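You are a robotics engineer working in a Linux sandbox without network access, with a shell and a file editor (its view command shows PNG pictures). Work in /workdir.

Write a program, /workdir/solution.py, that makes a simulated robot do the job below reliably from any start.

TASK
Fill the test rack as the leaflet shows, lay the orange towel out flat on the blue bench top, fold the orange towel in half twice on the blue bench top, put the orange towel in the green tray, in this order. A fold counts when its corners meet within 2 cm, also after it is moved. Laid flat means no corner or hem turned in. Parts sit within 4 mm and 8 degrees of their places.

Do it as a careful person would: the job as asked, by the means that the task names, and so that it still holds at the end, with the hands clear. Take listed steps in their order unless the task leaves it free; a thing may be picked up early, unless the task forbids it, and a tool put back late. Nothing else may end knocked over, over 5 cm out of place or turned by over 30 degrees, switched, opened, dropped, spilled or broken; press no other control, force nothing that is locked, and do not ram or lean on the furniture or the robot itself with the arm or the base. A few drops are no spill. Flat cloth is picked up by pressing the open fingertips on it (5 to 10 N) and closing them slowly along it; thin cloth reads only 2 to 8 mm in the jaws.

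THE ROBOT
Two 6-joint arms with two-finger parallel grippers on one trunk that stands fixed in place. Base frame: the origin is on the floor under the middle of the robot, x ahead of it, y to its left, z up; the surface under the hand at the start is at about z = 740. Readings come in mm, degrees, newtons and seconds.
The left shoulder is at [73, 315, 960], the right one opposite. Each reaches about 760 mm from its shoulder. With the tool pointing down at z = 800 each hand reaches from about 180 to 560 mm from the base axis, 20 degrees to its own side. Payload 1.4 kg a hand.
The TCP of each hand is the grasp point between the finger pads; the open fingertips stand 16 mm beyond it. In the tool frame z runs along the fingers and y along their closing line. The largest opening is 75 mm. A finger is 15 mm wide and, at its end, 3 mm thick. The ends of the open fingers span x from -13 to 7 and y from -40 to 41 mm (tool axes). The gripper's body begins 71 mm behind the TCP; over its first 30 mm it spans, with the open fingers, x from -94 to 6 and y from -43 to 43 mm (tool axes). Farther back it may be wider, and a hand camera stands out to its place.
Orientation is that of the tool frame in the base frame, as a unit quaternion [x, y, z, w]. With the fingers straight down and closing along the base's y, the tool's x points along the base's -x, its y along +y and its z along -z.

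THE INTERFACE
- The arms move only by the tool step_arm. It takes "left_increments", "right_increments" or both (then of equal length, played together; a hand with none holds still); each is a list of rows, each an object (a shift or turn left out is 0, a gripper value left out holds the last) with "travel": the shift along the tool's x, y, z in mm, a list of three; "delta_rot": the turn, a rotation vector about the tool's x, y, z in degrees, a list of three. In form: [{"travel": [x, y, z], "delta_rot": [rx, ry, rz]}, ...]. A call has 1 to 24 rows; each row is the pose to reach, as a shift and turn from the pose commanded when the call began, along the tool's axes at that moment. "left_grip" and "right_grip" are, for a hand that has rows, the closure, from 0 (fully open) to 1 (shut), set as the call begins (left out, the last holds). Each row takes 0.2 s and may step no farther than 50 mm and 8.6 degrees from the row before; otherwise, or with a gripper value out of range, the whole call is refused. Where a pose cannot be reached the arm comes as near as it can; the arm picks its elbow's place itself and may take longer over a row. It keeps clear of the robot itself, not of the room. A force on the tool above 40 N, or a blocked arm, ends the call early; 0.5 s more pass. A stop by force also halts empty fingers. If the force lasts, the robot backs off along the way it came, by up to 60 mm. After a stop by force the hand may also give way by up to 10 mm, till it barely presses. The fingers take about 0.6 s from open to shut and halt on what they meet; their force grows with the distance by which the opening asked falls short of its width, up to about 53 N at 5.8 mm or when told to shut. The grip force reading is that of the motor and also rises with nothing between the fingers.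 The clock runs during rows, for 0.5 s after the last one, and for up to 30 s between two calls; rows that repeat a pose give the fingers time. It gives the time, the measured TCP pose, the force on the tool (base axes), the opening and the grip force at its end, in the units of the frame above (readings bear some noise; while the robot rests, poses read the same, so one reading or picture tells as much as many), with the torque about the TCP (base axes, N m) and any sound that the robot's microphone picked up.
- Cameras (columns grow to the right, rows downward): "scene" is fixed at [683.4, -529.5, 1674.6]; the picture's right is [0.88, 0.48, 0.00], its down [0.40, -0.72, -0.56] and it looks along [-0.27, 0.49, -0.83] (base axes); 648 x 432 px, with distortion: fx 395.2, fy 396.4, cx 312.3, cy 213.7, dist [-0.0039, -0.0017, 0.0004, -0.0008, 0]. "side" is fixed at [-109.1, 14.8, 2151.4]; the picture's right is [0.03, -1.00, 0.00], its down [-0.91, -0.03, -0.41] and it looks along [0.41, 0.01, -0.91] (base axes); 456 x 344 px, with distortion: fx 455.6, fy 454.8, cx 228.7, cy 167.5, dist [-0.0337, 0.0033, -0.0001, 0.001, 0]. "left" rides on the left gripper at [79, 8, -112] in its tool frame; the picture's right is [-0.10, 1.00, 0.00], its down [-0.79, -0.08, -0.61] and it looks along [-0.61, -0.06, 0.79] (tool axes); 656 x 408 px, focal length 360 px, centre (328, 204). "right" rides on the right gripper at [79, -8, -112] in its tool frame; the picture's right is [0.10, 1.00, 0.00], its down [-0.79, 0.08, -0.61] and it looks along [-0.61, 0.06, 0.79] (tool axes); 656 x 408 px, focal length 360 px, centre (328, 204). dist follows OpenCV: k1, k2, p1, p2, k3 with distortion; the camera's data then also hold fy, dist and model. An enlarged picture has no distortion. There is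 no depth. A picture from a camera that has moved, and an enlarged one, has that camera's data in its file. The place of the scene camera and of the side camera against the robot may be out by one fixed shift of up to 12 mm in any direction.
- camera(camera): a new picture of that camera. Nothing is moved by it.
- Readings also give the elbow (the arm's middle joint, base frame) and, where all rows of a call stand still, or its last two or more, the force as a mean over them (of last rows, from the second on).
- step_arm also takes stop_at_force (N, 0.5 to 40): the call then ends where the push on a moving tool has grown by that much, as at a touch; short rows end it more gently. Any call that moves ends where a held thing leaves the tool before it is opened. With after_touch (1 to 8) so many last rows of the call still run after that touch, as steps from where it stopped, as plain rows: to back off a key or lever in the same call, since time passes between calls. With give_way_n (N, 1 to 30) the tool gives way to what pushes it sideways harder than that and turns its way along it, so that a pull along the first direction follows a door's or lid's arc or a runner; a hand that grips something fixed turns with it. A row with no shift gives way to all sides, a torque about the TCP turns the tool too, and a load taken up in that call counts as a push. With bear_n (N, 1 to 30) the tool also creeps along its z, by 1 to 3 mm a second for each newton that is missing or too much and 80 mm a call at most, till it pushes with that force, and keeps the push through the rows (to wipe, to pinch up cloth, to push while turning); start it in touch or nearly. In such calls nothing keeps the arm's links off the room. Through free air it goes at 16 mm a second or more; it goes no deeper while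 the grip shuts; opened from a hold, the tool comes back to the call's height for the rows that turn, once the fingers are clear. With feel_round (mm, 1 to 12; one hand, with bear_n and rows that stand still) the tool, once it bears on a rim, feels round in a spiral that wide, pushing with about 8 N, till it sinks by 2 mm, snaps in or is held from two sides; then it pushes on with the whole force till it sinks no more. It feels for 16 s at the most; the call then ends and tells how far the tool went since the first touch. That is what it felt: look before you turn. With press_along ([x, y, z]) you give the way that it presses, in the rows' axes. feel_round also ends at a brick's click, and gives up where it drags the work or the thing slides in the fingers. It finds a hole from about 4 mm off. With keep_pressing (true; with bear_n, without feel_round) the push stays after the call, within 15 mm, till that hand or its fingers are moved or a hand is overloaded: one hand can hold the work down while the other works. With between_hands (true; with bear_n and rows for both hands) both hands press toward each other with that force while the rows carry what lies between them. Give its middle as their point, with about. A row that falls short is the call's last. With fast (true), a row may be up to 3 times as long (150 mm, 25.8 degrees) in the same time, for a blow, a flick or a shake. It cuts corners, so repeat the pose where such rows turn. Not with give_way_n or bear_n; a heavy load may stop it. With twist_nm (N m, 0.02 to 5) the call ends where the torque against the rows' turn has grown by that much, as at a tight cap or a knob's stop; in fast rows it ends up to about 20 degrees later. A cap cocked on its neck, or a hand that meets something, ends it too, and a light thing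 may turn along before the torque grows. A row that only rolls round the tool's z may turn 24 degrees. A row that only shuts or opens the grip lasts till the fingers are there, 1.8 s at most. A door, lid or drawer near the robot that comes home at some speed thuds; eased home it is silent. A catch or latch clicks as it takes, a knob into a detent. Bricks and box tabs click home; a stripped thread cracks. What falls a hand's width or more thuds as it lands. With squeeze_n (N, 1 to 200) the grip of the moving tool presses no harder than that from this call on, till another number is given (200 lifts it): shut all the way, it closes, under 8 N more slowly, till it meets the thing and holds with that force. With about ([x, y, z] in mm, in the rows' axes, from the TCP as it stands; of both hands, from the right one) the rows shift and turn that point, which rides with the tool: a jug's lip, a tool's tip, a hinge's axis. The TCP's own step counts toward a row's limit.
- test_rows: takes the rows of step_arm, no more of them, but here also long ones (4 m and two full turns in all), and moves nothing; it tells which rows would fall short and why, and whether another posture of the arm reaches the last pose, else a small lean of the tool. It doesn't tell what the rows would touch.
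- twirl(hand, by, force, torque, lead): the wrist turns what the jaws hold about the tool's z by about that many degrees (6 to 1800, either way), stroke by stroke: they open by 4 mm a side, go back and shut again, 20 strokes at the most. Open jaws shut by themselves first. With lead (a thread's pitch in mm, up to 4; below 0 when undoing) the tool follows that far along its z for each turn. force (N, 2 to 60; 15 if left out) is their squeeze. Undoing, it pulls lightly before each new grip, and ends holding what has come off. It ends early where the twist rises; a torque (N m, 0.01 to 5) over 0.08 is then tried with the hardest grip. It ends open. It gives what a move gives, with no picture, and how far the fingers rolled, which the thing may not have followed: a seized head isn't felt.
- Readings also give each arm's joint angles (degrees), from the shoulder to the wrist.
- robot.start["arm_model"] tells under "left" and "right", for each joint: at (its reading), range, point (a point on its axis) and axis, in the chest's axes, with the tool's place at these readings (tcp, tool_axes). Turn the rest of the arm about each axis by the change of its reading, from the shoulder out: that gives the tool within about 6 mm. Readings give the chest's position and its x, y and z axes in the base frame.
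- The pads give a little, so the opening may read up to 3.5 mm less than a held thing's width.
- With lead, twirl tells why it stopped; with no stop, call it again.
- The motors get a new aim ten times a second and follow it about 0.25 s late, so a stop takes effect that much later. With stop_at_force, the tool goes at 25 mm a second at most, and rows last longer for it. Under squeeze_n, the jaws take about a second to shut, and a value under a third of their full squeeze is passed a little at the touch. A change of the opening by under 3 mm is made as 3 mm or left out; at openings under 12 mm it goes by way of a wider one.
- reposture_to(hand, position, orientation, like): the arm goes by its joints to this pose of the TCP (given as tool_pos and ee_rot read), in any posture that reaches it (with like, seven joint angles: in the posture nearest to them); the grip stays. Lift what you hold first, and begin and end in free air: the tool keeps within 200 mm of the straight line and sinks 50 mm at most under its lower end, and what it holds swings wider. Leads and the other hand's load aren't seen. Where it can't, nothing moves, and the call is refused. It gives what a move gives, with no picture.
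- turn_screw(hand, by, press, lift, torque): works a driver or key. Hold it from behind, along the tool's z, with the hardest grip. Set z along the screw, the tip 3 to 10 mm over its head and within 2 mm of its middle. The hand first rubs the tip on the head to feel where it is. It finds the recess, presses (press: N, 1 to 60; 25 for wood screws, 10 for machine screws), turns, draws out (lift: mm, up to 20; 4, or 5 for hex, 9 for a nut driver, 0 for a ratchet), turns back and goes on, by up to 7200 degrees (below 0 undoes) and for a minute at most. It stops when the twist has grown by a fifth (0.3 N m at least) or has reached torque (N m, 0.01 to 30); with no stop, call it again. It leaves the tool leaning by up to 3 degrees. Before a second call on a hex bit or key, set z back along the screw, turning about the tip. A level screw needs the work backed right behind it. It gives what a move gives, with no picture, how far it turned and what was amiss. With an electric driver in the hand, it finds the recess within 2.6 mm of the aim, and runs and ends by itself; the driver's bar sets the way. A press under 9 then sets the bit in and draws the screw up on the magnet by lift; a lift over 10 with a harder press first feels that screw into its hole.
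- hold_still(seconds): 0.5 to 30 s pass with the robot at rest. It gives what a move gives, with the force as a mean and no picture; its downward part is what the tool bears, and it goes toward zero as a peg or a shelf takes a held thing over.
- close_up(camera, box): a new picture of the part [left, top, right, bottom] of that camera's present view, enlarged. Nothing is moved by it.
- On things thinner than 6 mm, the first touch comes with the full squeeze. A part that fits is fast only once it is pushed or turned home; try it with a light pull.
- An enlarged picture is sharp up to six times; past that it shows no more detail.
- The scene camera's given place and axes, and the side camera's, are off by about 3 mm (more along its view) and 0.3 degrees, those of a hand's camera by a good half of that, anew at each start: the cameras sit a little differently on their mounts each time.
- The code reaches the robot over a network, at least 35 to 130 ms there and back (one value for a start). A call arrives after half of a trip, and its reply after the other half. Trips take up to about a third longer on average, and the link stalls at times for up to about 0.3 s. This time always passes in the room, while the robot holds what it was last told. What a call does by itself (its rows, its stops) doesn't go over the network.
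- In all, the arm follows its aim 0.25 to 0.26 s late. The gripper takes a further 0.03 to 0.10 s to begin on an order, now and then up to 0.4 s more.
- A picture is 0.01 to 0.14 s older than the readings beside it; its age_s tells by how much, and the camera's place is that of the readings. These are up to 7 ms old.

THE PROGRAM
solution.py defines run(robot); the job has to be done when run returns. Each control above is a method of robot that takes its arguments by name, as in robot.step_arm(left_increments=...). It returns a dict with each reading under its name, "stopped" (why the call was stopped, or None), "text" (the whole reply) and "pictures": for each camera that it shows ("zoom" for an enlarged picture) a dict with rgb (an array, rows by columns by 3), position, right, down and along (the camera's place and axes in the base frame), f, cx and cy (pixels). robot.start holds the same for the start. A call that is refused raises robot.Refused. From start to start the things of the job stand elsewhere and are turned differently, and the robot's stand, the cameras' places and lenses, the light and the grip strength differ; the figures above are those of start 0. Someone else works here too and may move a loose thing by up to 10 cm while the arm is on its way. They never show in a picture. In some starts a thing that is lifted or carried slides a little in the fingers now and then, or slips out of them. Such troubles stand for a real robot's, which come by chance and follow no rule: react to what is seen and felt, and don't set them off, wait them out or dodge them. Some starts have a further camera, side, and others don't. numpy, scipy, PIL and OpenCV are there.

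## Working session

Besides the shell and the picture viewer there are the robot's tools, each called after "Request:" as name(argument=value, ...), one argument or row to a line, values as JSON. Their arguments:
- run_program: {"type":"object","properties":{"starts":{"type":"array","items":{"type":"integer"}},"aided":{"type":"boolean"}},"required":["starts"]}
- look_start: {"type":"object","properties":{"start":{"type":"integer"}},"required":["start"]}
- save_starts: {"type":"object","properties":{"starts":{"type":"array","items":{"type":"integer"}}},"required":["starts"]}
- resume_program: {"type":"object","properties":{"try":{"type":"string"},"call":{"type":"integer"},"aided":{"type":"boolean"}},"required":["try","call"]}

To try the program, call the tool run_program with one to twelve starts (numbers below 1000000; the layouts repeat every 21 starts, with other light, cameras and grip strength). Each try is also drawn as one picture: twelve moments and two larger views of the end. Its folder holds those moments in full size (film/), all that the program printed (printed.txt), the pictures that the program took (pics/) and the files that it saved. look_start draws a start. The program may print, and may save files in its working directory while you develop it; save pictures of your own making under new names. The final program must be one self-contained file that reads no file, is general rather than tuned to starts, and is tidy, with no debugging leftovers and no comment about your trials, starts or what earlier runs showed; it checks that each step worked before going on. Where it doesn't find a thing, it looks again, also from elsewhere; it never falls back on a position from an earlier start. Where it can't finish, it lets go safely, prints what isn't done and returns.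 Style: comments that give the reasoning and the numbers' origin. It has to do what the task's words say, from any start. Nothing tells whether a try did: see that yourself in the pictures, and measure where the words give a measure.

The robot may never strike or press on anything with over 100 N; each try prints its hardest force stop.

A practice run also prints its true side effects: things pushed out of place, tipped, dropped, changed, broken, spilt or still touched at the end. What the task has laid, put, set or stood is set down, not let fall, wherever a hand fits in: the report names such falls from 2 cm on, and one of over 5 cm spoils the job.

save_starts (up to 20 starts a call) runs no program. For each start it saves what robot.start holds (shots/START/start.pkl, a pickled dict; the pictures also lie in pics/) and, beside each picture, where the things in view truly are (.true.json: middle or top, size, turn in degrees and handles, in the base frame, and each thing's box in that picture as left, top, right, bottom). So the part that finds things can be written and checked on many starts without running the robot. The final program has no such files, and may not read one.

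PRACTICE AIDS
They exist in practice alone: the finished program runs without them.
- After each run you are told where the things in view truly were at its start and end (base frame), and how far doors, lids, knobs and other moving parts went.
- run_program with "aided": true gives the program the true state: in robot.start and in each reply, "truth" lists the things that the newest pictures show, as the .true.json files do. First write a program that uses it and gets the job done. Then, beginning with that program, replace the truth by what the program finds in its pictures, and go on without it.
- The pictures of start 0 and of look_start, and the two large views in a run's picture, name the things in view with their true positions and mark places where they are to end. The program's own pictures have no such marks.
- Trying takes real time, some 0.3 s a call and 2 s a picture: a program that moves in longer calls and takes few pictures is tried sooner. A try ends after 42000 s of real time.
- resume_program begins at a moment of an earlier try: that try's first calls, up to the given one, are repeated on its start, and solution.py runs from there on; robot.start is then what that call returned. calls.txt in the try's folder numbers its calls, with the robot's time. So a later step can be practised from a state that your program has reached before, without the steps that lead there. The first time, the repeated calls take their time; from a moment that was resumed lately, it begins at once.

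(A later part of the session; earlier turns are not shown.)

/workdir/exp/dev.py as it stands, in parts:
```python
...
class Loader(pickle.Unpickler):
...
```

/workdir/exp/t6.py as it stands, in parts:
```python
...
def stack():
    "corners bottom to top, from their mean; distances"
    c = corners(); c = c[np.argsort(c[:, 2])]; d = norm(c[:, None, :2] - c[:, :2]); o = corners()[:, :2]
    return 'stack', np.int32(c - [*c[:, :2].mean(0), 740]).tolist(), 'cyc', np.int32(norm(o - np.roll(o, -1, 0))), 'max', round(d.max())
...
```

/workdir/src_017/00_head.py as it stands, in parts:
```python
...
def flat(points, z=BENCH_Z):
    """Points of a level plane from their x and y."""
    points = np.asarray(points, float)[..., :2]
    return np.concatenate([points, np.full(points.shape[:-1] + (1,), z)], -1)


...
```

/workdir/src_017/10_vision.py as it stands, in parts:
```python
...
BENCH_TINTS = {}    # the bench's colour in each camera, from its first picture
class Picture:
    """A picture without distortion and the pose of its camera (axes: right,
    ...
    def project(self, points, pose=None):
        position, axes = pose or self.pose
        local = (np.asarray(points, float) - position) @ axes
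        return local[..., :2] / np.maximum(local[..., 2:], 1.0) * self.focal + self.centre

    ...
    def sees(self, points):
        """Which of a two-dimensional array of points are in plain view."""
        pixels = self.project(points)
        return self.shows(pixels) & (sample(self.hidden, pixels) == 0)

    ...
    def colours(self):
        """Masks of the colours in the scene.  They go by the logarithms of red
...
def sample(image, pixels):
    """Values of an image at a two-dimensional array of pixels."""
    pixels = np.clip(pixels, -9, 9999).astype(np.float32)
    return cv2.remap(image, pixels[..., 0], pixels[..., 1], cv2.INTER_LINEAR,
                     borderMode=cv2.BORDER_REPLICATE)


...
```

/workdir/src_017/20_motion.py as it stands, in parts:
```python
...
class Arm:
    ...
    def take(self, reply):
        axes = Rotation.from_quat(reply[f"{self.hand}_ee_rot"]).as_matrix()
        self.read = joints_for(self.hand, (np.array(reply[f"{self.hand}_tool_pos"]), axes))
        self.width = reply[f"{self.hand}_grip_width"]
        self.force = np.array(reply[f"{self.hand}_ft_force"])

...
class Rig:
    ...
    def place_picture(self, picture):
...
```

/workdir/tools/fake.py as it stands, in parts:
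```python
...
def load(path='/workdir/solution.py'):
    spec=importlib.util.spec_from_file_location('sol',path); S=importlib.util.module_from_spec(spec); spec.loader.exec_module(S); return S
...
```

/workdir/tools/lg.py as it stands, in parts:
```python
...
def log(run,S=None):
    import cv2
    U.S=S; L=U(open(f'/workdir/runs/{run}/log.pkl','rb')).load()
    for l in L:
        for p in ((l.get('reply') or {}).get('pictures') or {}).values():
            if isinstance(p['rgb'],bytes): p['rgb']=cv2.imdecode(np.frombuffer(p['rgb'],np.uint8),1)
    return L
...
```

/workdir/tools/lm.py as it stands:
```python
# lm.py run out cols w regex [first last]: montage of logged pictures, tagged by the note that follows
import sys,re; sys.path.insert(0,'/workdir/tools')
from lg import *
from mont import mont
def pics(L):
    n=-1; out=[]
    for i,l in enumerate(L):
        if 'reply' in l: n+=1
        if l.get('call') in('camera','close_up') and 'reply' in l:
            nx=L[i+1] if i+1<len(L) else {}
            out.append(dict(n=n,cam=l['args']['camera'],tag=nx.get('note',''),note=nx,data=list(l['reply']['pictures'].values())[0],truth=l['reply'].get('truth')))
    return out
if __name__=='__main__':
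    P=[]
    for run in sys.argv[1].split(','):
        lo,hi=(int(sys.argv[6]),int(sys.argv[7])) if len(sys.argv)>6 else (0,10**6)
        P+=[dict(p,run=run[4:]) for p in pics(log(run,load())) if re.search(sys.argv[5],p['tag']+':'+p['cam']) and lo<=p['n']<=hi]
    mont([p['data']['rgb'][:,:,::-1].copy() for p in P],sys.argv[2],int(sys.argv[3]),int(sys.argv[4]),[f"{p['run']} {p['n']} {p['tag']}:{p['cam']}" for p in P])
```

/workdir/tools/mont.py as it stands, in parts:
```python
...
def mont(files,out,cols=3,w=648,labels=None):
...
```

View /workdir/v/p.png

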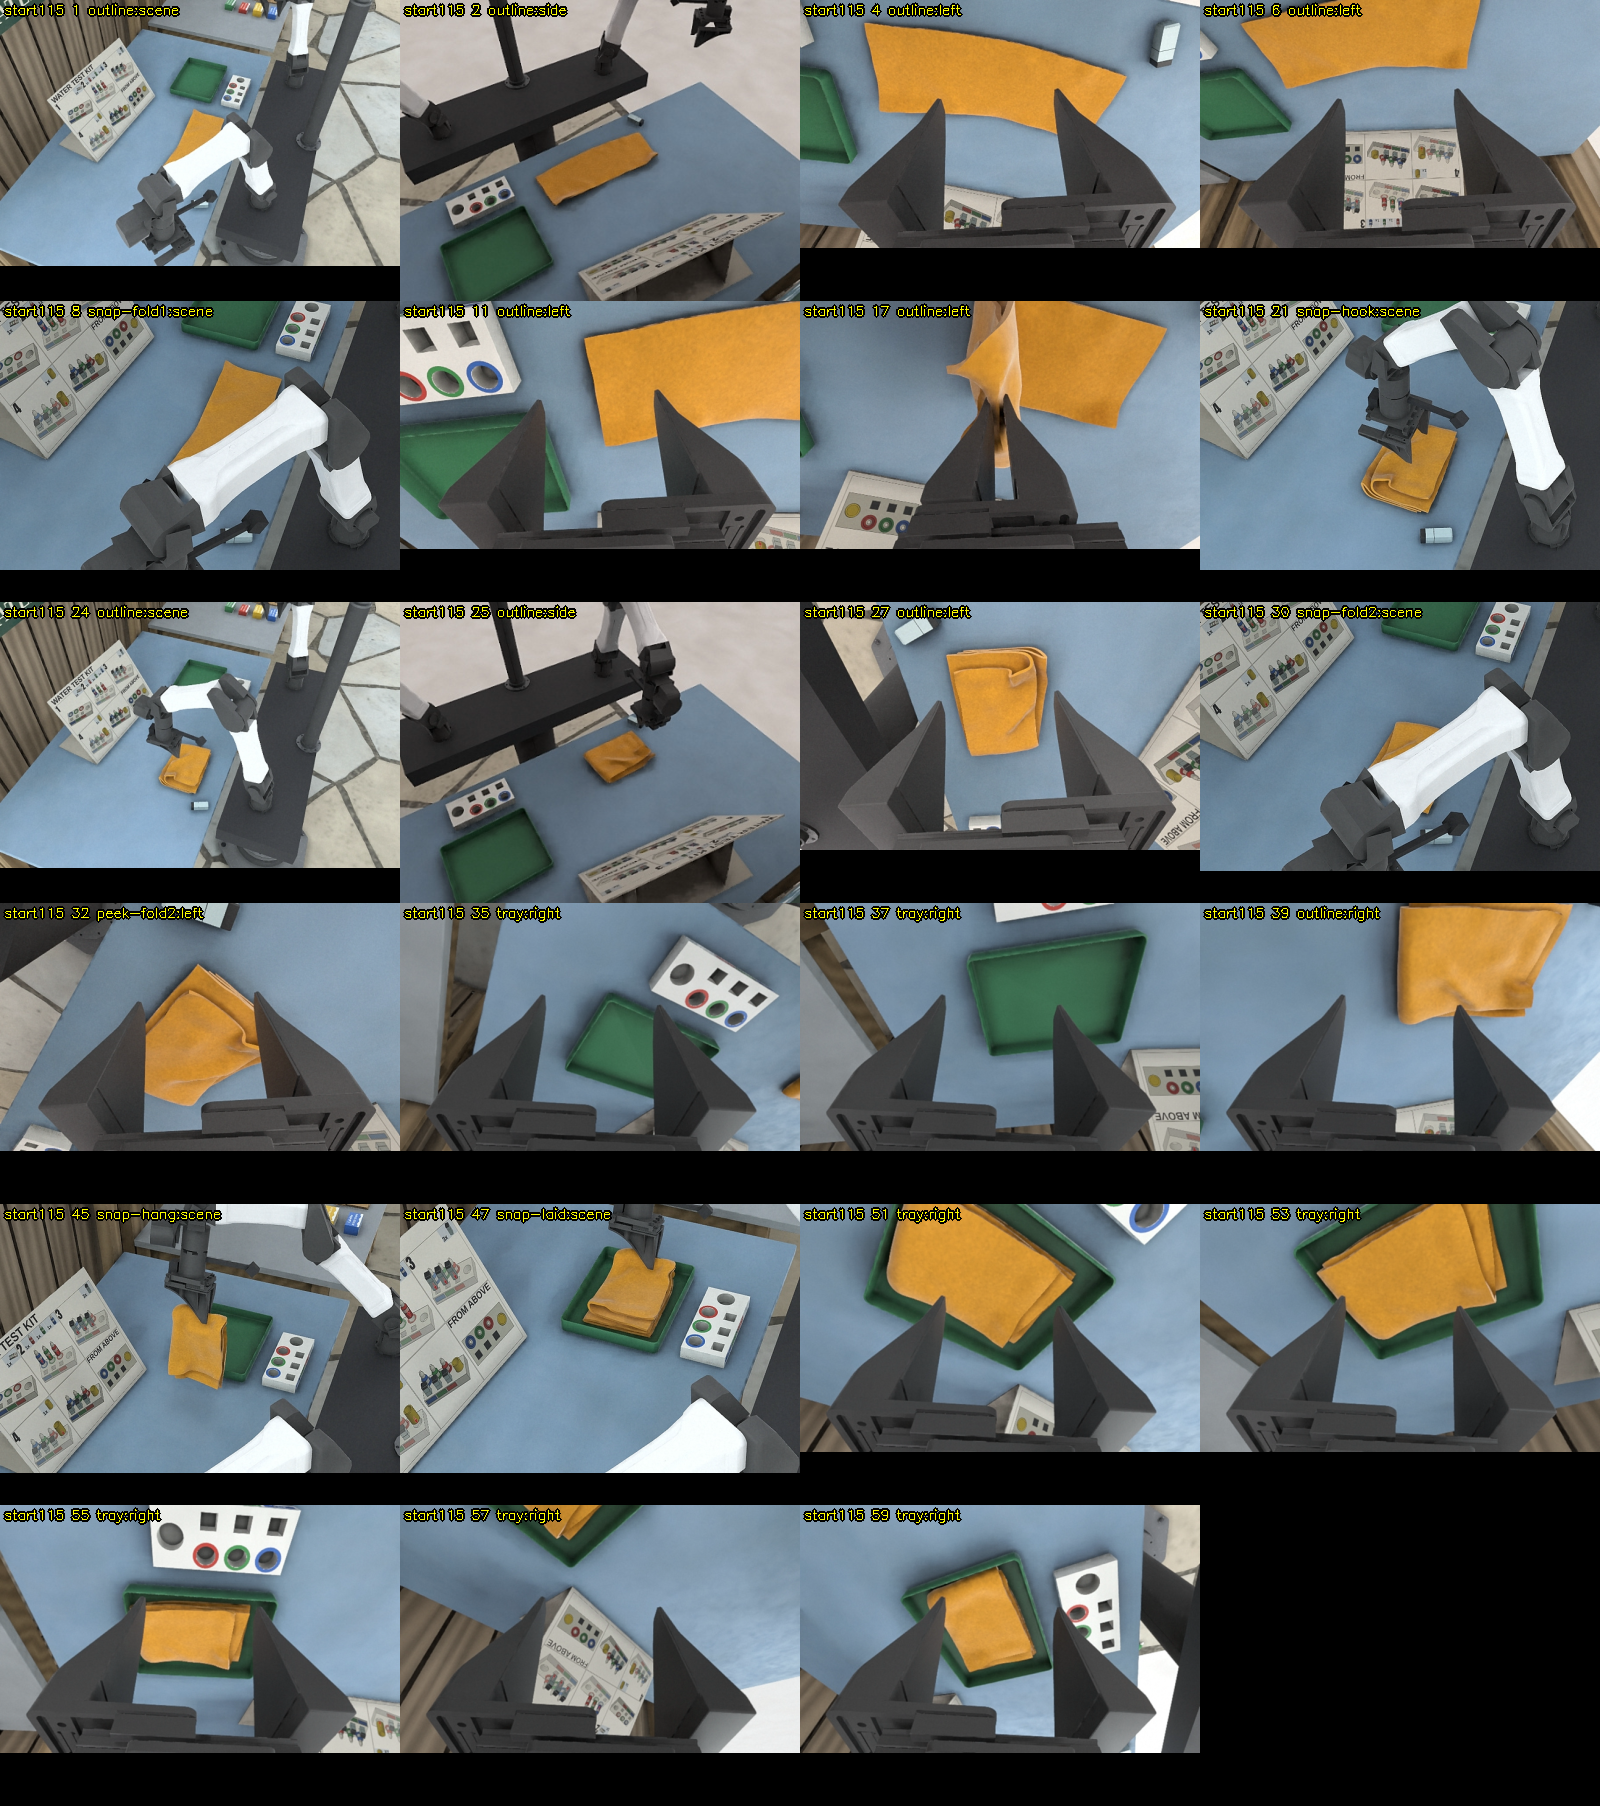

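```bash
cd /workdir; for r in runs/01[89]* runs/02* runs/03[01]*; do echo "== $r"; grep -v "press\|begin" $r/say.txt | cut -c1-150 | head -14; done
```

```text
== runs/018_start115
[1 360s] hem [ 296. -100.] [312.  291.6] bow -18 true [[320, 292, 743], [309, -104, 743], [296, -103, 747], [312, 292, 748]]
[5 372s]   closed [('left', 10.3, 33.5)]
[7 374s] took     u [-165 -171  179  177] v [23 16 21 33] z [5 3 3 7] d [9, 351, 12, 343, 345, 349] w 8.3 tip [317  93 763] open 0.45 wall 94
[10 379s] hang     u [-25   1   5  16] v [19 18 25 39] z [68 50 50 62] d [27, 8, 18, 47, 32, 26] w 8.3 tip [336  -7 974] open 0.09 wall 143
[12 381s] lay0.15  u [-30  -2   0  11] v [19 25 34 47] z [19  5  4 15] d [29, 9, 18, 50, 34, 26] w 8.3 tip [339  45 928] open 0.1 wall 162
[14 383s] lay0.3   u [-11  28  36  35] v [13 28 40 48] z [3 3 3 8] d [43, 14, 8, 59, 55, 21] w 8.3 tip [340  80 914] open 0.12 wall 178
[16 385s] lay0.6   u [ 69 103 112 112] v [22 29 40 49] z [3 3 4 9] d [35, 14, 9, 51, 47, 22] w 8.3 tip [339 152 870] open 0.18 wall 198
[18 388s] lay1     u [128 161 169 167] v [39 44 54 63] z [ 3  3  5 11] d [33, 13, 9, 46, 44, 20] w 8.3 tip [338 260 769] open 0.25 wall 228
[21 395s] hangt60  u [-39   1   4  14] v [-1 34 38 59] z [54 42 44 70] d [55, 5, 23, 81, 59, 28] w 7.2 tip [340  -7 964] open 0.11 wall 311
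[23 398s] lay0.3t60 u [-10  36  45  26] v [-12  20  26  38] z [ 3  3  4 12] d [57, 11, 22, 63, 68, 21] w 7.2 tip [337  85 909] open 0.13 wall 338
[25 401s] lay1t60  u [140 182 187 170] v [31 22 23 44] z [ 5  3  8 11] d [43, 5, 27, 33, 48, 25] w 7.0 tip [340 261 770] open 0.25 wall 385
[28 404s] free     u [-48  -6   0 -17] v [ 8 -1  0 21] z [ 5  3  8 11] d [43, 6, 27, 34, 49, 25] w None tip [317  73 748] open 0.26 wall 415
[28 404s] CHECKPOINT fold2
== runs/019_start115
[5 373s]   closed [('left', 8.5, 42.0)]
[7 375s] took     u [348 348 -26 -13] v [-33 -41 -31 -35] z [ 3  8 25  3] d [8, 375, 14, 362, 375, 362] w 8.3 tip [344 -70 757] open 0.46 wall 112
[10 379s] arc0.5   u [194 194 -23 -14] v [-44 -52 -30 -38] z [  3   8 159 123] d [8, 219, 12, 209, 218, 209] w 7.7 tip [355  83 878] open 0.29 wall 15
[12 382s] arc1     u [ 45  45  -6 -20] v [-51 -59 -24 -33] z [ 3  8 66 28] d [8, 63, 17, 68, 59, 71] w 7.6 tip [362 232 776] open 0.24 wall 195
[15 388s] open     u [ 47  47   5 -13] v [-53 -61 -50 -43] z [ 3  8 66 28] d [8, 43, 20, 62, 42, 64] w 40.5 tip [364 230 778] open 0.24 wall 259
[19 396s] free     u [-37 -37   0 -15] v [-11 -19   0   1] z [ 3  8  3 15] d [8, 42, 15, 25, 39, 30] w None tip [322 315 743] open 0.28 wall 297
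[19 396s] CHECKPOINT fold2
== runs/020_start115
[5 373s]   closed [('left', 8.3, 43.2)]
[9 378s] top      u [212 212 -29  -9] v [-43 -51 -34 -39] z [  3   8 150 121] d [8, 243, 21, 222, 242, 222] w 8.3 tip [354  65 880] open 0.31 wall 94
[11 384s] end      u [ 72  72  -5 -22] v [-39 -47 -23 -33] z [ 3  8 67 28] d [8, 82, 20, 95, 80, 96] w 7.4 tip [350 205 775] open 0.25 wall 127
[15 396s] free     u [ 59  58   0 -22] v [12  4  0 13] z [ 3  8 61 29] d [8, 58, 26, 81, 60, 81] w None tip [299 220 801] open 0.25 wall 183
[15 396s] CHECKPOINT fold2
[20 402s] packet [365.  182.6 740. ] -3 [154.2 203.3] spot [341.1 104.7 750.3]
[23 412s]   closed [('right', 9.2, 42.9)]
[25 414s] took     u [151 150 166 148] v [-36 -45 -46 -39] z [ 3  8 13 20] d [9, 16, 19, 4, 18, 6] w 9.2 tip [341 110 765] open 0.25 wall 271
[29 421s] hang     u [-10   1  17  29] v [-58 -61 -56 -49] z [50 52 51 76] d [12, 17, 14, 41, 28, 30] w 8.5 tip [ 459 -120  965] open 0.08 wall 391
[31 425s] laid     u [151 159 168 153] v [-65 -63 -57 -55] z [ 7 11 18 25] d [8, 11, 15, 10, 19, 10] w 8.5 tip [ 458 -387  774] open 0.24 wall 469
[35 432s] tray     u [-18 -10   0 -16] v [-8 -6  0  2] z [ 7 11 18 25] d [8, 12, 16, 10, 20, 10] w None tip [ 401 -218  758] open 0.26 wall 510
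== runs/021_start115
[1 360s] VARIANT 21 10 56 16 55 50 45
[5 374s]   closed [('left', 11.0, 38.4)]
[9 379s] top      u [208 207 -26 -22] v [-44 -52 -41 -31] z [  3   8 152 144] d [8, 234, 11, 231, 235, 231] w 11.0 tip [354  71 881] open 0.33 wall 12
[11 384s] end      u [45 44  0 -2] v [-38 -46 -21 -29] z [ 3  8 63 59] d [8, 51, 9, 49, 48, 50] w 4.3 tip [348 234 780] open 0.26 wall 188
[14 387s] free     u [-15 -16   0 -32] v [ 6 -2  0 -1] z [ 3  8 14 22] d [8, 16, 32, 18, 16, 16] w None tip [304 295 754] open 0.27 wall 221
[14 387s] CHECKPOINT fold2
== runs/022_start115
[1 360s] VARIANT 22 10 56 8 55 50 45
[5 374s]   closed [('left', 4.7, 52.8)]
[9 379s] top      u [195 194   3 -19] v [-46 -55 -50 -20] z [  3   8 165 137] d [9, 191, 38, 217, 192, 217] w 4.5 tip [353  73 881] open 0.31 wall 139
[11 384s] end      u [ 37  36  32 -12] v [-38 -47 -42 -17] z [ 3  8 52 57] d [9, 6, 51, 54, 6, 57] w 4.1 tip [345 231 779] open 0.25 wall 190
[14 388s] free     u [-19 -20   0 -31] v [13  5  0 -4] z [ 3  8 11 27] d [8, 21, 31, 21, 23, 14] w None tip [293 288 751] open 0.28 wall 211
[14 388s] CHECKPOINT fold2
== runs/023_start115
[1 360s] VARIANT 23 0 44 24 55 50 45
[5 373s]   closed [('left', 4.7, 49.8)]
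[9 379s] top      u [203 202 -28 -19] v [-43 -52 -33 -67] z [  3   8 147  26] d [9, 232, 35, 224, 232, 223] w 4.0 tip [354  74 883] open 0.35 wall 82
[11 384s] end      u [  47   46  -10 -103] v [-37 -46 -38 -59] z [ 3  8 55 30] d [9, 58, 95, 153, 58, 151] w 4.0 tip [348 230 780] open 0.28 wall 120
[14 387s] free     u [ -16  -17    0 -168] v [ -7 -16   0 -29] z [ 3  8 21 29] d [9, 23, 170, 154, 17, 152] w None tip [318 294 761] open 0.28 wall 14
[14 387s] CHECKPOINT fold2
== runs/024_start115
[1 360s] VARIANT 24 10 56 16 0 75 45
[5 374s]   closed [('left', 11.3, 38.1)]
[9 379s] top      u [207 206 -25 -20] v [-44 -52 -41 -31] z [  3   8 153 145] d [8, 232, 11, 228, 233, 228] w 11.2 tip [354  71 881] open 0.33 wall 98
[11 382s] end      u [ 47  46 -25 -19] v [-36 -44 -38 -29] z [ 3  8 60 52] d [8, 72, 11, 67, 73, 68] w 11.3 tip [346 231 783] open 0.26 wall 123
[14 386s] free     u [-13 -14   0 -32] v [14  6  0  5] z [ 3  8 17 26] d [8, 15, 32, 21, 19, 18] w None tip [296 292 757] open 0.27 wall 137
[14 386s] CHECKPOINT fold2
== runs/025_start115
[1 360s] VARIANT 25 8 72 24 0 75 45
[5 374s]   closed [('left', 8.8, 40.8)]
[9 379s] top      u [202 201 -26 -28] v [-46 -55 -27 -20] z [  3   8 163 148] d [9, 230, 7, 232, 230, 233] w 8.6 tip [354  70 880] open 0.29 wall 124
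[11 383s] end      u [ 58  57 -24 -29] v [-38 -47 -27 -22] z [ 3  8 69 51] d [9, 84, 7, 89, 84, 91] w 8.5 tip [346 214 783] open 0.24 wall 150
[14 386s] free     u [69 68  0 -9] v [17  8  0 13] z [ 3  8 37 27] d [9, 68, 16, 78, 71, 77] w None tip [291 204 777] open 0.25 wall 165
[14 386s] CHECKPOINT fold2
== runs/026_start115
[1 360s] VARIANT 26 0 56 34 0 75 45
[5 373s]   closed [('left', 10.4, 37.9)]
[9 378s] top      u [206 205 -29 -11] v [-44 -52 -29 -34] z [  3   8 156 123] d [8, 236, 19, 218, 236, 218] w 8.6 tip [354  70 882] open 0.29 wall 174
[11 382s] end      u [ 64  63 -30 -12] v [-40 -48 -26 -31] z [ 3  8 60 28] d [8, 97, 19, 78, 96, 78] w 8.6 tip [350 212 785] open 0.23 wall 219
[14 385s] free     u [68 67  0 -9] v [13  5  0 12] z [ 3  8 41 27] d [8, 67, 15, 77, 69, 76] w None tip [297 209 781] open 0.23 wall 239
[14 385s] CHECKPOINT fold2
== runs/027_start115
[1 360s] VARIANT 27 4 56 24 0 75 45
[6 375s]   closed [('left', 9.5, 42.1)]
[10 380s] top      u [200 199 -16 -18] v [-47 -56 -31 -22] z [  3   8 175 152] d [9, 217, 9, 220, 218, 221] w 9.5 tip [354  75 882] open 0.29 wall 139
[12 384s] end      u [ 50  49 -15 -18] v [-37 -46 -29 -19] z [ 3  8 78 54] d [9, 67, 10, 71, 66, 73] w 9.4 tip [344 225 783] open 0.24 wall 170
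[15 387s] free     u [ 41  40   0 -14] v [26 17  0 11] z [ 3  8 48 30] d [9, 43, 18, 57, 49, 54] w None tip [281 235 788] open 0.24 wall 188
[15 387s] CHECKPOINT fold2
== runs/028_start115
[1 360s] VARIANT 28 0 72 38 0 75 45
[6 375s]   closed [('left', 8.8, 41.2)]
[10 380s] top      u [201 200 -25 -10] v [-45 -53 -38 -31] z [  3   8 152 137] d [8, 226, 17, 212, 227, 212] w 8.6 tip [353  69 883] open 0.29 wall 16
[12 384s] end      u [ 73  72 -26 -11] v [-39 -47 -35 -28] z [ 3  8 56 40] d [8, 100, 17, 86, 100, 86] w 8.6 tip [347 197 784] open 0.23 wall 187
[15 387s] free     u [79 78  0 -8] v [13  5  0  9] z [ 3  8 38 26] d [8, 78, 12, 87, 80, 86] w None tip [295 192 778] open 0.24 wall 200
[15 387s] CHECKPOINT fold2
== runs/029_start115
[1 360s] VARIANT 29 sweep 0 45 64 30
[6 375s]   closed [('left', 7.9, 44.3)]
[9 380s] top      u [205 204 -28 -13] v [-43 -52 -34 -34] z [  3   8 153 125] d [9, 234, 15, 219, 234, 219] w 7.7 tip [354  71 883] open 0.29 wall 158
[11 383s] end      u [ 63  62 -29 -13] v [-37 -46 -31 -31] z [ 3  8 55 26] d [9, 93, 16, 77, 93, 77] w 7.7 tip [348 213 783] open 0.23 wall 200
[14 386s] open     u [ 63  62  -9 -16] v [-39 -48 -53 -40] z [ 3  8 41 27] d [9, 72, 15, 80, 74, 79] w 74.5 tip [350 213 817] open 0.23 wall 219
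[17 392s] swept    u [39 38 36  0] v [-58 -67 -62 -58] z [ 3  8 55 40] d [9, 5, 36, 39, 5, 39] w 0.0 tip [369 237 769] open 0.24 wall 254
[19 394s] free     u [-37 -38   0 -16] v [ 3 -6  0  2] z [ 3  8  3 13] d [9, 38, 16, 21, 37, 23] w None tip [308 314 743] open 0.28 wall 275
== runs/030_start115
[1 360s] VARIANT 30 tilt 70 55 75 40
[5 373s]   closed [('left', 7.9, 42.1)]
[8 378s] top      u [210 209 -31 -13] v [-43 -52 -33 -36] z [  3   8 158 129] d [9, 242, 18, 224, 242, 224] w 7.9 tip [354  66 887] open 0.3 wall 185
[10 383s] end      u [ 71  70   7 -28] v [-39 -48 -21 -30] z [ 3  8 84 52] d [9, 69, 37, 100, 66, 101] w 7.0 tip [350 205 790] open 0.24 wall 269
[12 384s] open     u [ 72  71 -40 -47] v [-41 -50 -39 -29] z [ 3  8 33 26] d [9, 113, 12, 121, 113, 121] w 40.0 tip [352 204 793] open 0.24 wall 285
[15 388s] free     u [106 105   0 -13] v [ -1 -10   0  10] z [ 3  8 31 26] d [9, 105, 16, 120, 106, 120] w None tip [312 171 771] open 0.24 wall 312
== runs/031_start115
[1 360s] VARIANT 31 untilt 55 45 78 56
[5 373s]   closed [('left', 8.6, 41.7)]
[8 378s] top      u [212 211 -31 -11] v [-43 -51 -27 -36] z [  3   8 154 124] d [8, 244, 22, 224, 245, 224] w 8.6 tip [353  64 882] open 0.3 wall 147
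[10 383s] end      u [ 74  73  -3 -21] v [-40 -49 -21 -33] z [ 3  8 73 34] d [9, 82, 22, 96, 80, 96] w 7.4 tip [351 202 781] open 0.24 wall 207
[12 384s] open     u [ 77  76 -26 -38] v [-42 -51 -47 -36] z [ 3  8 31 26] d [9, 103, 16, 116, 104, 116] w 55.6 tip [353 199 784] open 0.24 wall 222
[14 389s] swept    u [   8    7  -97 -108] v [-41 -49 -46 -34] z [ 3  8 31 26] d [8, 105, 16, 117, 106, 117] w 55.6 tip [351 268 793] open 0.24 wall 2
[16 391s] free     u [106 105   0 -11] v [ 5 -3  0 12] z [ 3  8 31 26] d [8, 105, 16, 117, 106, 117] w None tip [305 171 771] open 0.24 wall 263
```

```bash
cd /workdir && cat tools/lg.py && sed -n '/def colours/,/^    def [a-z_]*(self/p' src/10_vision.py && cat > tools/i1.py <<'EOF'
from lm import *
import cv2,pickle
from scipy import ndimage
# tray masks in a resumed run
S=load(); run=sys.argv[1]; L=log(run,S)
c=S.Loader(open('/workdir/runs/017_start115/cp175.pkl','rb')).load(); b=c['bench']; S.BENCH_TINTS.update(c['tints']); rig=b.rig
P=pics(L); k=0
for l in L:
    if 'reply' in l and 'left_grip_width' in l['reply']: last=l['reply']
    if l.get('call') in('camera','close_up') and 'reply' in l: P[k]['last']=last; k+=1
out=[]
for p in P:
    if p['tag']!='tray': continue
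    [a.take(p['last']) for a in rig.arms.values()]; picture=rig.place_picture(S.Picture(p['cam'],p['data']))
    green, orange = (np.array([S.sample(picture.colours[colour], picture.project(S.flat(S.PLAN, z))) for z in (741, 769)]) for colour in ("green", "orange"))
    plan=((green+orange).min(0)>.5)&picture.sees(S.flat(S.PLAN))
    im=np.uint8(np.stack([plan*120+0*green[0],green[1]*255,orange[1]*255],-1))[80:280,60:280]; out.append(im)
mont(out,'/workdir/v/p.png',4,330,['']*len(out))
EOF
cd tools && python3 i1.py 032_start115
```

```text
import sys,pickle,re,numpy as np
sys.path.insert(0,'/workdir/tools')
from fake import load
np.set_printoptions(precision=1,suppress=True,linewidth=200)
class U(pickle.Unpickler):
    def find_class(s,m,n):
        if m in('<run_path>','sol','__main__'): return getattr(U.S,n)
        return super().find_class(m,n)
def log(run,S=None):
    import cv2
    U.S=S; L=U(open(f'/workdir/runs/{run}/log.pkl','rb')).load()
    for l in L:
        for p in ((l.get('reply') or {}).get('pictures') or {}).values():
            if isinstance(p['rgb'],bytes): p['rgb']=cv2.imdecode(np.frombuffer(p['rgb'],np.uint8),1)
    return L
def extra(r): return [l for l in r['text'].split('\n') if not re.match(r'(time|left_|right_|chest|taken|right joints|left joints|truth)',l)]
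class Done(BaseException): pass
class Replay:
    class Refused(Exception): pass
    def __init__(s,L,stop=10**9):
        s.C=[l for l in L if 'call' in l]; s.start=s.C[0]['reply']; s.k=0; s.stop=stop
    def __getattr__(s,name):
        def f(**k):
            s.k+=1
            if s.k>=len(s.C) or s.k>s.stop: raise Done('end')
            c=s.C[s.k]
            if c['call']!=name: raise Done(f"diverged at {s.k}: {name} vs {c['call']}")
            if 'refused' in c: raise s.Refused(c['refused'])
            return c['reply']
        return f
def aims(L,S):
    "yields (entry, aim poses after call, rows)"
    from scipy.spatial.transform import Rotation as Ro
    aim={}
    for l in L:
        rows={}
        if l.get('call')=='reposture_to' and 'reply' in l: a=l['args']; aim[a['hand']]=(np.array(a['position']),Ro.from_quat(a['orientation']).as_matrix())
        if l.get('call')=='step_arm' and 'reply' in l:
            for h in ('left','right'):
                if h+'_increments' in l['args'] and h in aim:
                    rows[h]=[aim[h]]+[S.compose(aim[h],(np.array(r['travel']),S.turn(r['delta_rot']))) for r in l['args'][h+'_increments']]; aim[h]=rows[h][-1]
        yield l,dict(aim),rows
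def readq(S,r,h):
    from scipy.spatial.transform import Rotation as Ro
    return S.joints_for(h,(np.array(r[h+'_tool_pos']),Ro.from_quat(r[h+'_ee_rot']).as_matrix()))
    def colours(self):
        """Masks of the colours in the scene.  They go by the logarithms of red
        and of blue over green, and of green itself, each against the bench's;
        that takes out the camera's cast and exposure.  The limits lie half way
        between the values measured on the things."""
        logs = np.log(self.smooth + 4)
        tints = np.dstack([logs[..., 0] - logs[..., 1], logs[..., 2] - logs[..., 1], logs[..., 1]])
        plain = tints[::3, ::3][self.hidden[::3, ::3] == 0]
        if self.camera not in BENCH_TINTS:
            within_reach = flat(grid((250, 650), (-500, 600), 10))
            seen = sample(tints, self.project(within_reach))[self.sees(within_reach)]
            blueness = seen[:, 1] - seen[:, 0]
            BENCH_TINTS[self.camera] = np.median(seen[blueness >= np.percentile(blueness, 60)], 0)
        alike = norm(plain[:, :2] - BENCH_TINTS[self.camera][:2]) < 0.07
        bench = np.median(plain[alike], 0) if alike.mean() > 0.05 else BENCH_TINTS[self.camera]
        red, blue, light = np.moveaxis(tints - bench, -1, 0)
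        grey = np.hypot(red - 0.19, blue + 0.12) < 0.17
        masks = {"bench": (np.hypot(red, blue) < 0.1) & (light > -0.6),
                 "blue": blue - red > 0.45,
                 "green": (red < -0.25) & (blue < -0.2),
                 "red": (red > 0.7) & (blue > -0.6),
                 "yellow": (blue < -0.7) & (red > 0) & (red < 0.39),
                 "orange": (blue < -0.25) & (red >= 0.37) & (red + blue < 0.3),     # pale where seen at a flat angle
                 "dark": grey & (light < -0.5),
                 "white": grey & (red - blue > 0.2) & (light > -0.1)}
        return {name: (mask & (self.hidden == 0)).astype(np.float32) for name, mask in masks.items()}


def sample(image, pixels):
    """Values of an image at a two-dimensional array of pixels."""
    pixels = np.clip(pixels, -9, 9999).astype(np.float32)
    return cv2.remap(image, pixels[..., 0], pixels[..., 1], cv2.INTER_LINEAR,
                     borderMode=cv2.BORDER_REPLICATE)


def grid(x_range, y_range, step):
    """The x and y of a map's cells; rows go along x, columns along y."""
    return np.stack(np.meshgrid(np.arange(*x_range, step), np.arange(*y_range, step),
                                indexing="ij"), -1)


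def peak_offsets(offsets, strength, score):
    """For each row the offset with the best score, refined by a parabola
    through the strength there, and that strength."""
    rows, best = np.arange(len(score)), score[:, 1:-1].argmax(1) + 1
    before, here, after = (strength[rows, best + k] for k in (-1, 0, 1))
    part = np.clip(0.5 * (before - after) / np.minimum(before - 2 * here + after, -1e-3), -1, 1)
    return offsets[best] + part * (offsets[1] - offsets[0]), here


def robust_fit(errors, start, spread, noise):
    """Parameters that bring errors(parameters) to zero.  Errors far above the
    median lose their weight; `spread` says how far from zero each parameter is
    expected to lie, against errors of the size `noise`."""
    x = np.array(start, float)
    prior = np.diag((noise / np.asarray(spread, float)) ** 2)
    for _ in range(6):
        e = errors(x)
        slopes = np.stack([(errors(x + 0.01 * d) - e) / 0.01 for d in np.eye(len(x))], 1)
        weight = 1 / (1 + (e / max(3 * np.median(abs(e)), noise)) ** 2) ** 2
        x = x - np.linalg.solve(slopes.T @ (slopes * weight[:, None]) + prior,
                                slopes.T @ (weight * e) + prior @ x)
    return x


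# -------------------------------------------------------------- the rack
# Measured in enlarged pictures.  The rack's frame lies in the middle of its
# top; x points from the square holes to the rings, y towards the blue ring.

RACK_HALF = np.array([43.0, 93.0])
RACK_TOP = BENCH_Z + 28
HOLE_DEPTH = 22.0
RINGS = {"blue": (22, 69), "green": (22, 25), "red": (22, -19)}
SQUARES = [(-22, 69), (-22, 25), (-22, -19)]
CUP_HOLE = (0, -68)
RING_RADIUS, SQUARE_HALF, CUP_HOLE_RADIUS = 18.4, 10.85, 17.7


def rack_outline():
    """Points on the borders of the rack's white top, and the normals that
    lead off the white."""
    points, normals = [], []
    for centre, radius in [(c, RING_RADIUS) for c in RINGS.values()] + [(CUP_HOLE, CUP_HOLE_RADIUS)]:
        for angle in np.arange(0, 360, 11.25):
            out = rot_z(angle)[:2, 0]
            points.append(centre + radius * out)
            normals.append(-out)
    for angle in (0, 90, 180, 270):
        out, along = rot_z(angle)[:2, :2].T
        for centre in SQUARES:
            for u in np.linspace(-8, 8, 6):
                points.append(centre + SQUARE_HALF * out + u * along)
                normals.append(-out)
        half = abs(along) @ RACK_HALF
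        for u in np.arange(4 - half, half - 3, 5):
            points.append(out * RACK_HALF + u * along)
            normals.append(out)
    return flat(points, 0), flat(normals, 0)


RACK_POINTS, RACK_NORMALS = rack_outline()


def match_rack(picture, x_range, y_range, yaws, step):
    """Score and pose of the best match of the rack's white top within the
    ranges, with the picture laid onto the plane of that top."""
    size = 2 * int(105 / step) + 1
    reach = step * (size // 2)
    cells = grid((x_range[0] - reach, x_range[1] + reach + step),
                 (y_range[0] - reach, y_range[1] + reach + step), step)
    pixels = picture.project(flat(cells, RACK_TOP))
    white = picture.rgb.min(2).astype(np.float32)
    blur = 0.4 * step / picture.pixel_size(flat(cells.mean((0, 1)), RACK_TOP))
    plan = sample(cv2.GaussianBlur(white, (0, 0), max(blur, 0.3)), pixels)
    seen = picture.shows(pixels)
    plan[~seen] = np.median(white)
    plan += np.random.default_rng(0).normal(0, 4, plan.shape)   # blank areas must not match
    around = grid((-reach, reach + step / 2), (-reach, reach + step / 2), step)
    best = (-1, None)
    for yaw in yaws:
        local = around @ rot_z(yaw)[:2, :2]
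        top = np.all(abs(local) < RACK_HALF, -1)
        for centre in [*RINGS.values(), CUP_HOLE]:
            top &= norm(local - centre) > RING_RADIUS
        for centre in SQUARES:
            top &= abs(local - centre).max(-1) > SQUARE_HALF
        window = np.all(abs(local) < RACK_HALF + 10, -1)
        pattern = np.where(window, top - top[window].mean(), 0).astype(np.float32)
        window = window.astype(np.float32)
        total, squares, product = (cv2.matchTemplate(a, b, cv2.TM_CCORR) for a, b in (
            (plan, window), (plan * plan, window), (plan, pattern)))
        spread = np.sqrt(np.maximum(squares - total ** 2 / window.sum(), 1.0))
        _, score, _, (column, row) = cv2.minMaxLoc(product / spread / np.linalg.norm(pattern))
        if score > best[0]:
            best = score, (flat(cells[row, column] + reach, RACK_TOP), rot_z(yaw))
    return best


def fit_rack(picture, rack, reaches, spread=(30, 30, 30, 8, 8, 8)):
    """The rack's pose as this picture shows it, from a pose that is right to
    within reaches[0] mm, and which outline points agree with it."""
    scale = 1 / picture.pixel_size(rack[0])
    white = picture.smooth.min(2)
    for reach in reaches:
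        reach = max(reach * scale, 2.5)
        pixels, along, out = (picture.project(placed(rack, RACK_POINTS + 0.5 * d))
                              for d in (0, np.cross(RACK_NORMALS, UP), RACK_NORMALS))
        normals = unit((along - pixels)[:, ::-1] * [-1, 1])
        normals *= np.sign(((out - pixels) * normals).sum(1))[:, None]
        offsets = np.arange(-reach - 1, reach + 1.01, 0.5)
        profile = sample(white, pixels[:, None] + offsets[:, None] * normals[:, None])
        fall, offsets = profile[:, :-2] - profile[:, 2:], offsets[1:-1]
        found, strength = peak_offsets(offsets, fall, fall * np.exp(-0.35 * (offsets / reach) ** 2))
        edges = pixels + found[:, None] * normals
        inside = sample(white, (edges - 2.5 * normals)[None])[0]
        good = (strength > 3) & picture.shows(edges, 4) & picture.sees(placed(rack, [RACK_POINTS]))[0]
        if good.sum() < 30:
            return rack, np.zeros(len(good), bool)
        good &= inside > 0.55 * np.percentile(inside[good], 80)     # the hand's shadow dims the white

        def errors(change, rack=rack, edges=edges, normals=normals):
            seen = picture.project(placed(nudged(rack, change), RACK_POINTS))
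            return ((seen - edges) * normals).sum(1) / scale

        change = robust_fit(lambda x: errors(x)[good], np.zeros(6), spread, 0.25)
        good &= abs(errors(change)) < max(0.6, 0.8 / scale)
        rack = nudged(rack, change)
    return rack, good


def find_fingertips(picture, expected):
    """Pixels of the two open fingertips near the expected ones, or None if the
    ground behind them is too dark.  They point up in the picture."""
    tips = []
    for column, row in np.int32(expected):
        patch = picture.rgb[row - 16:row + 24, column - 20:column + 20].max(2).astype(np.float32)
        patch = cv2.resize(cv2.GaussianBlur(patch, (0, 0), 0.7), None, fx=4, fy=4)
        finger, ground = np.percentile(patch[-40:], 15), np.percentile(patch[:32], 5)
        if ground < 1.6 * finger:
            return None
        labels, _ = ndimage.label(patch < 0.4 * np.median(patch[:32]) + 0.6 * finger)
        own = np.bincount(labels[-1], minlength=2)[1:].argmax() + 1
        rows, columns = np.nonzero(labels == own)
        if len(rows) < 500 or rows.min() < 16:
            return None
        end = rows < rows.min() + 14
        if np.ptp(columns[end]) > 48:
            return None
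        tips.append([column - 20 + (columns[end].mean() - 1.5) / 4, row - 16 + (rows[end].mean() - 1.5) / 4])
    # Both lie equally far from where they are expected, unless one is something else.
    return np.array(tips) if np.all(np.ptp(tips - expected, axis=0) < [10, 3]) else None
```

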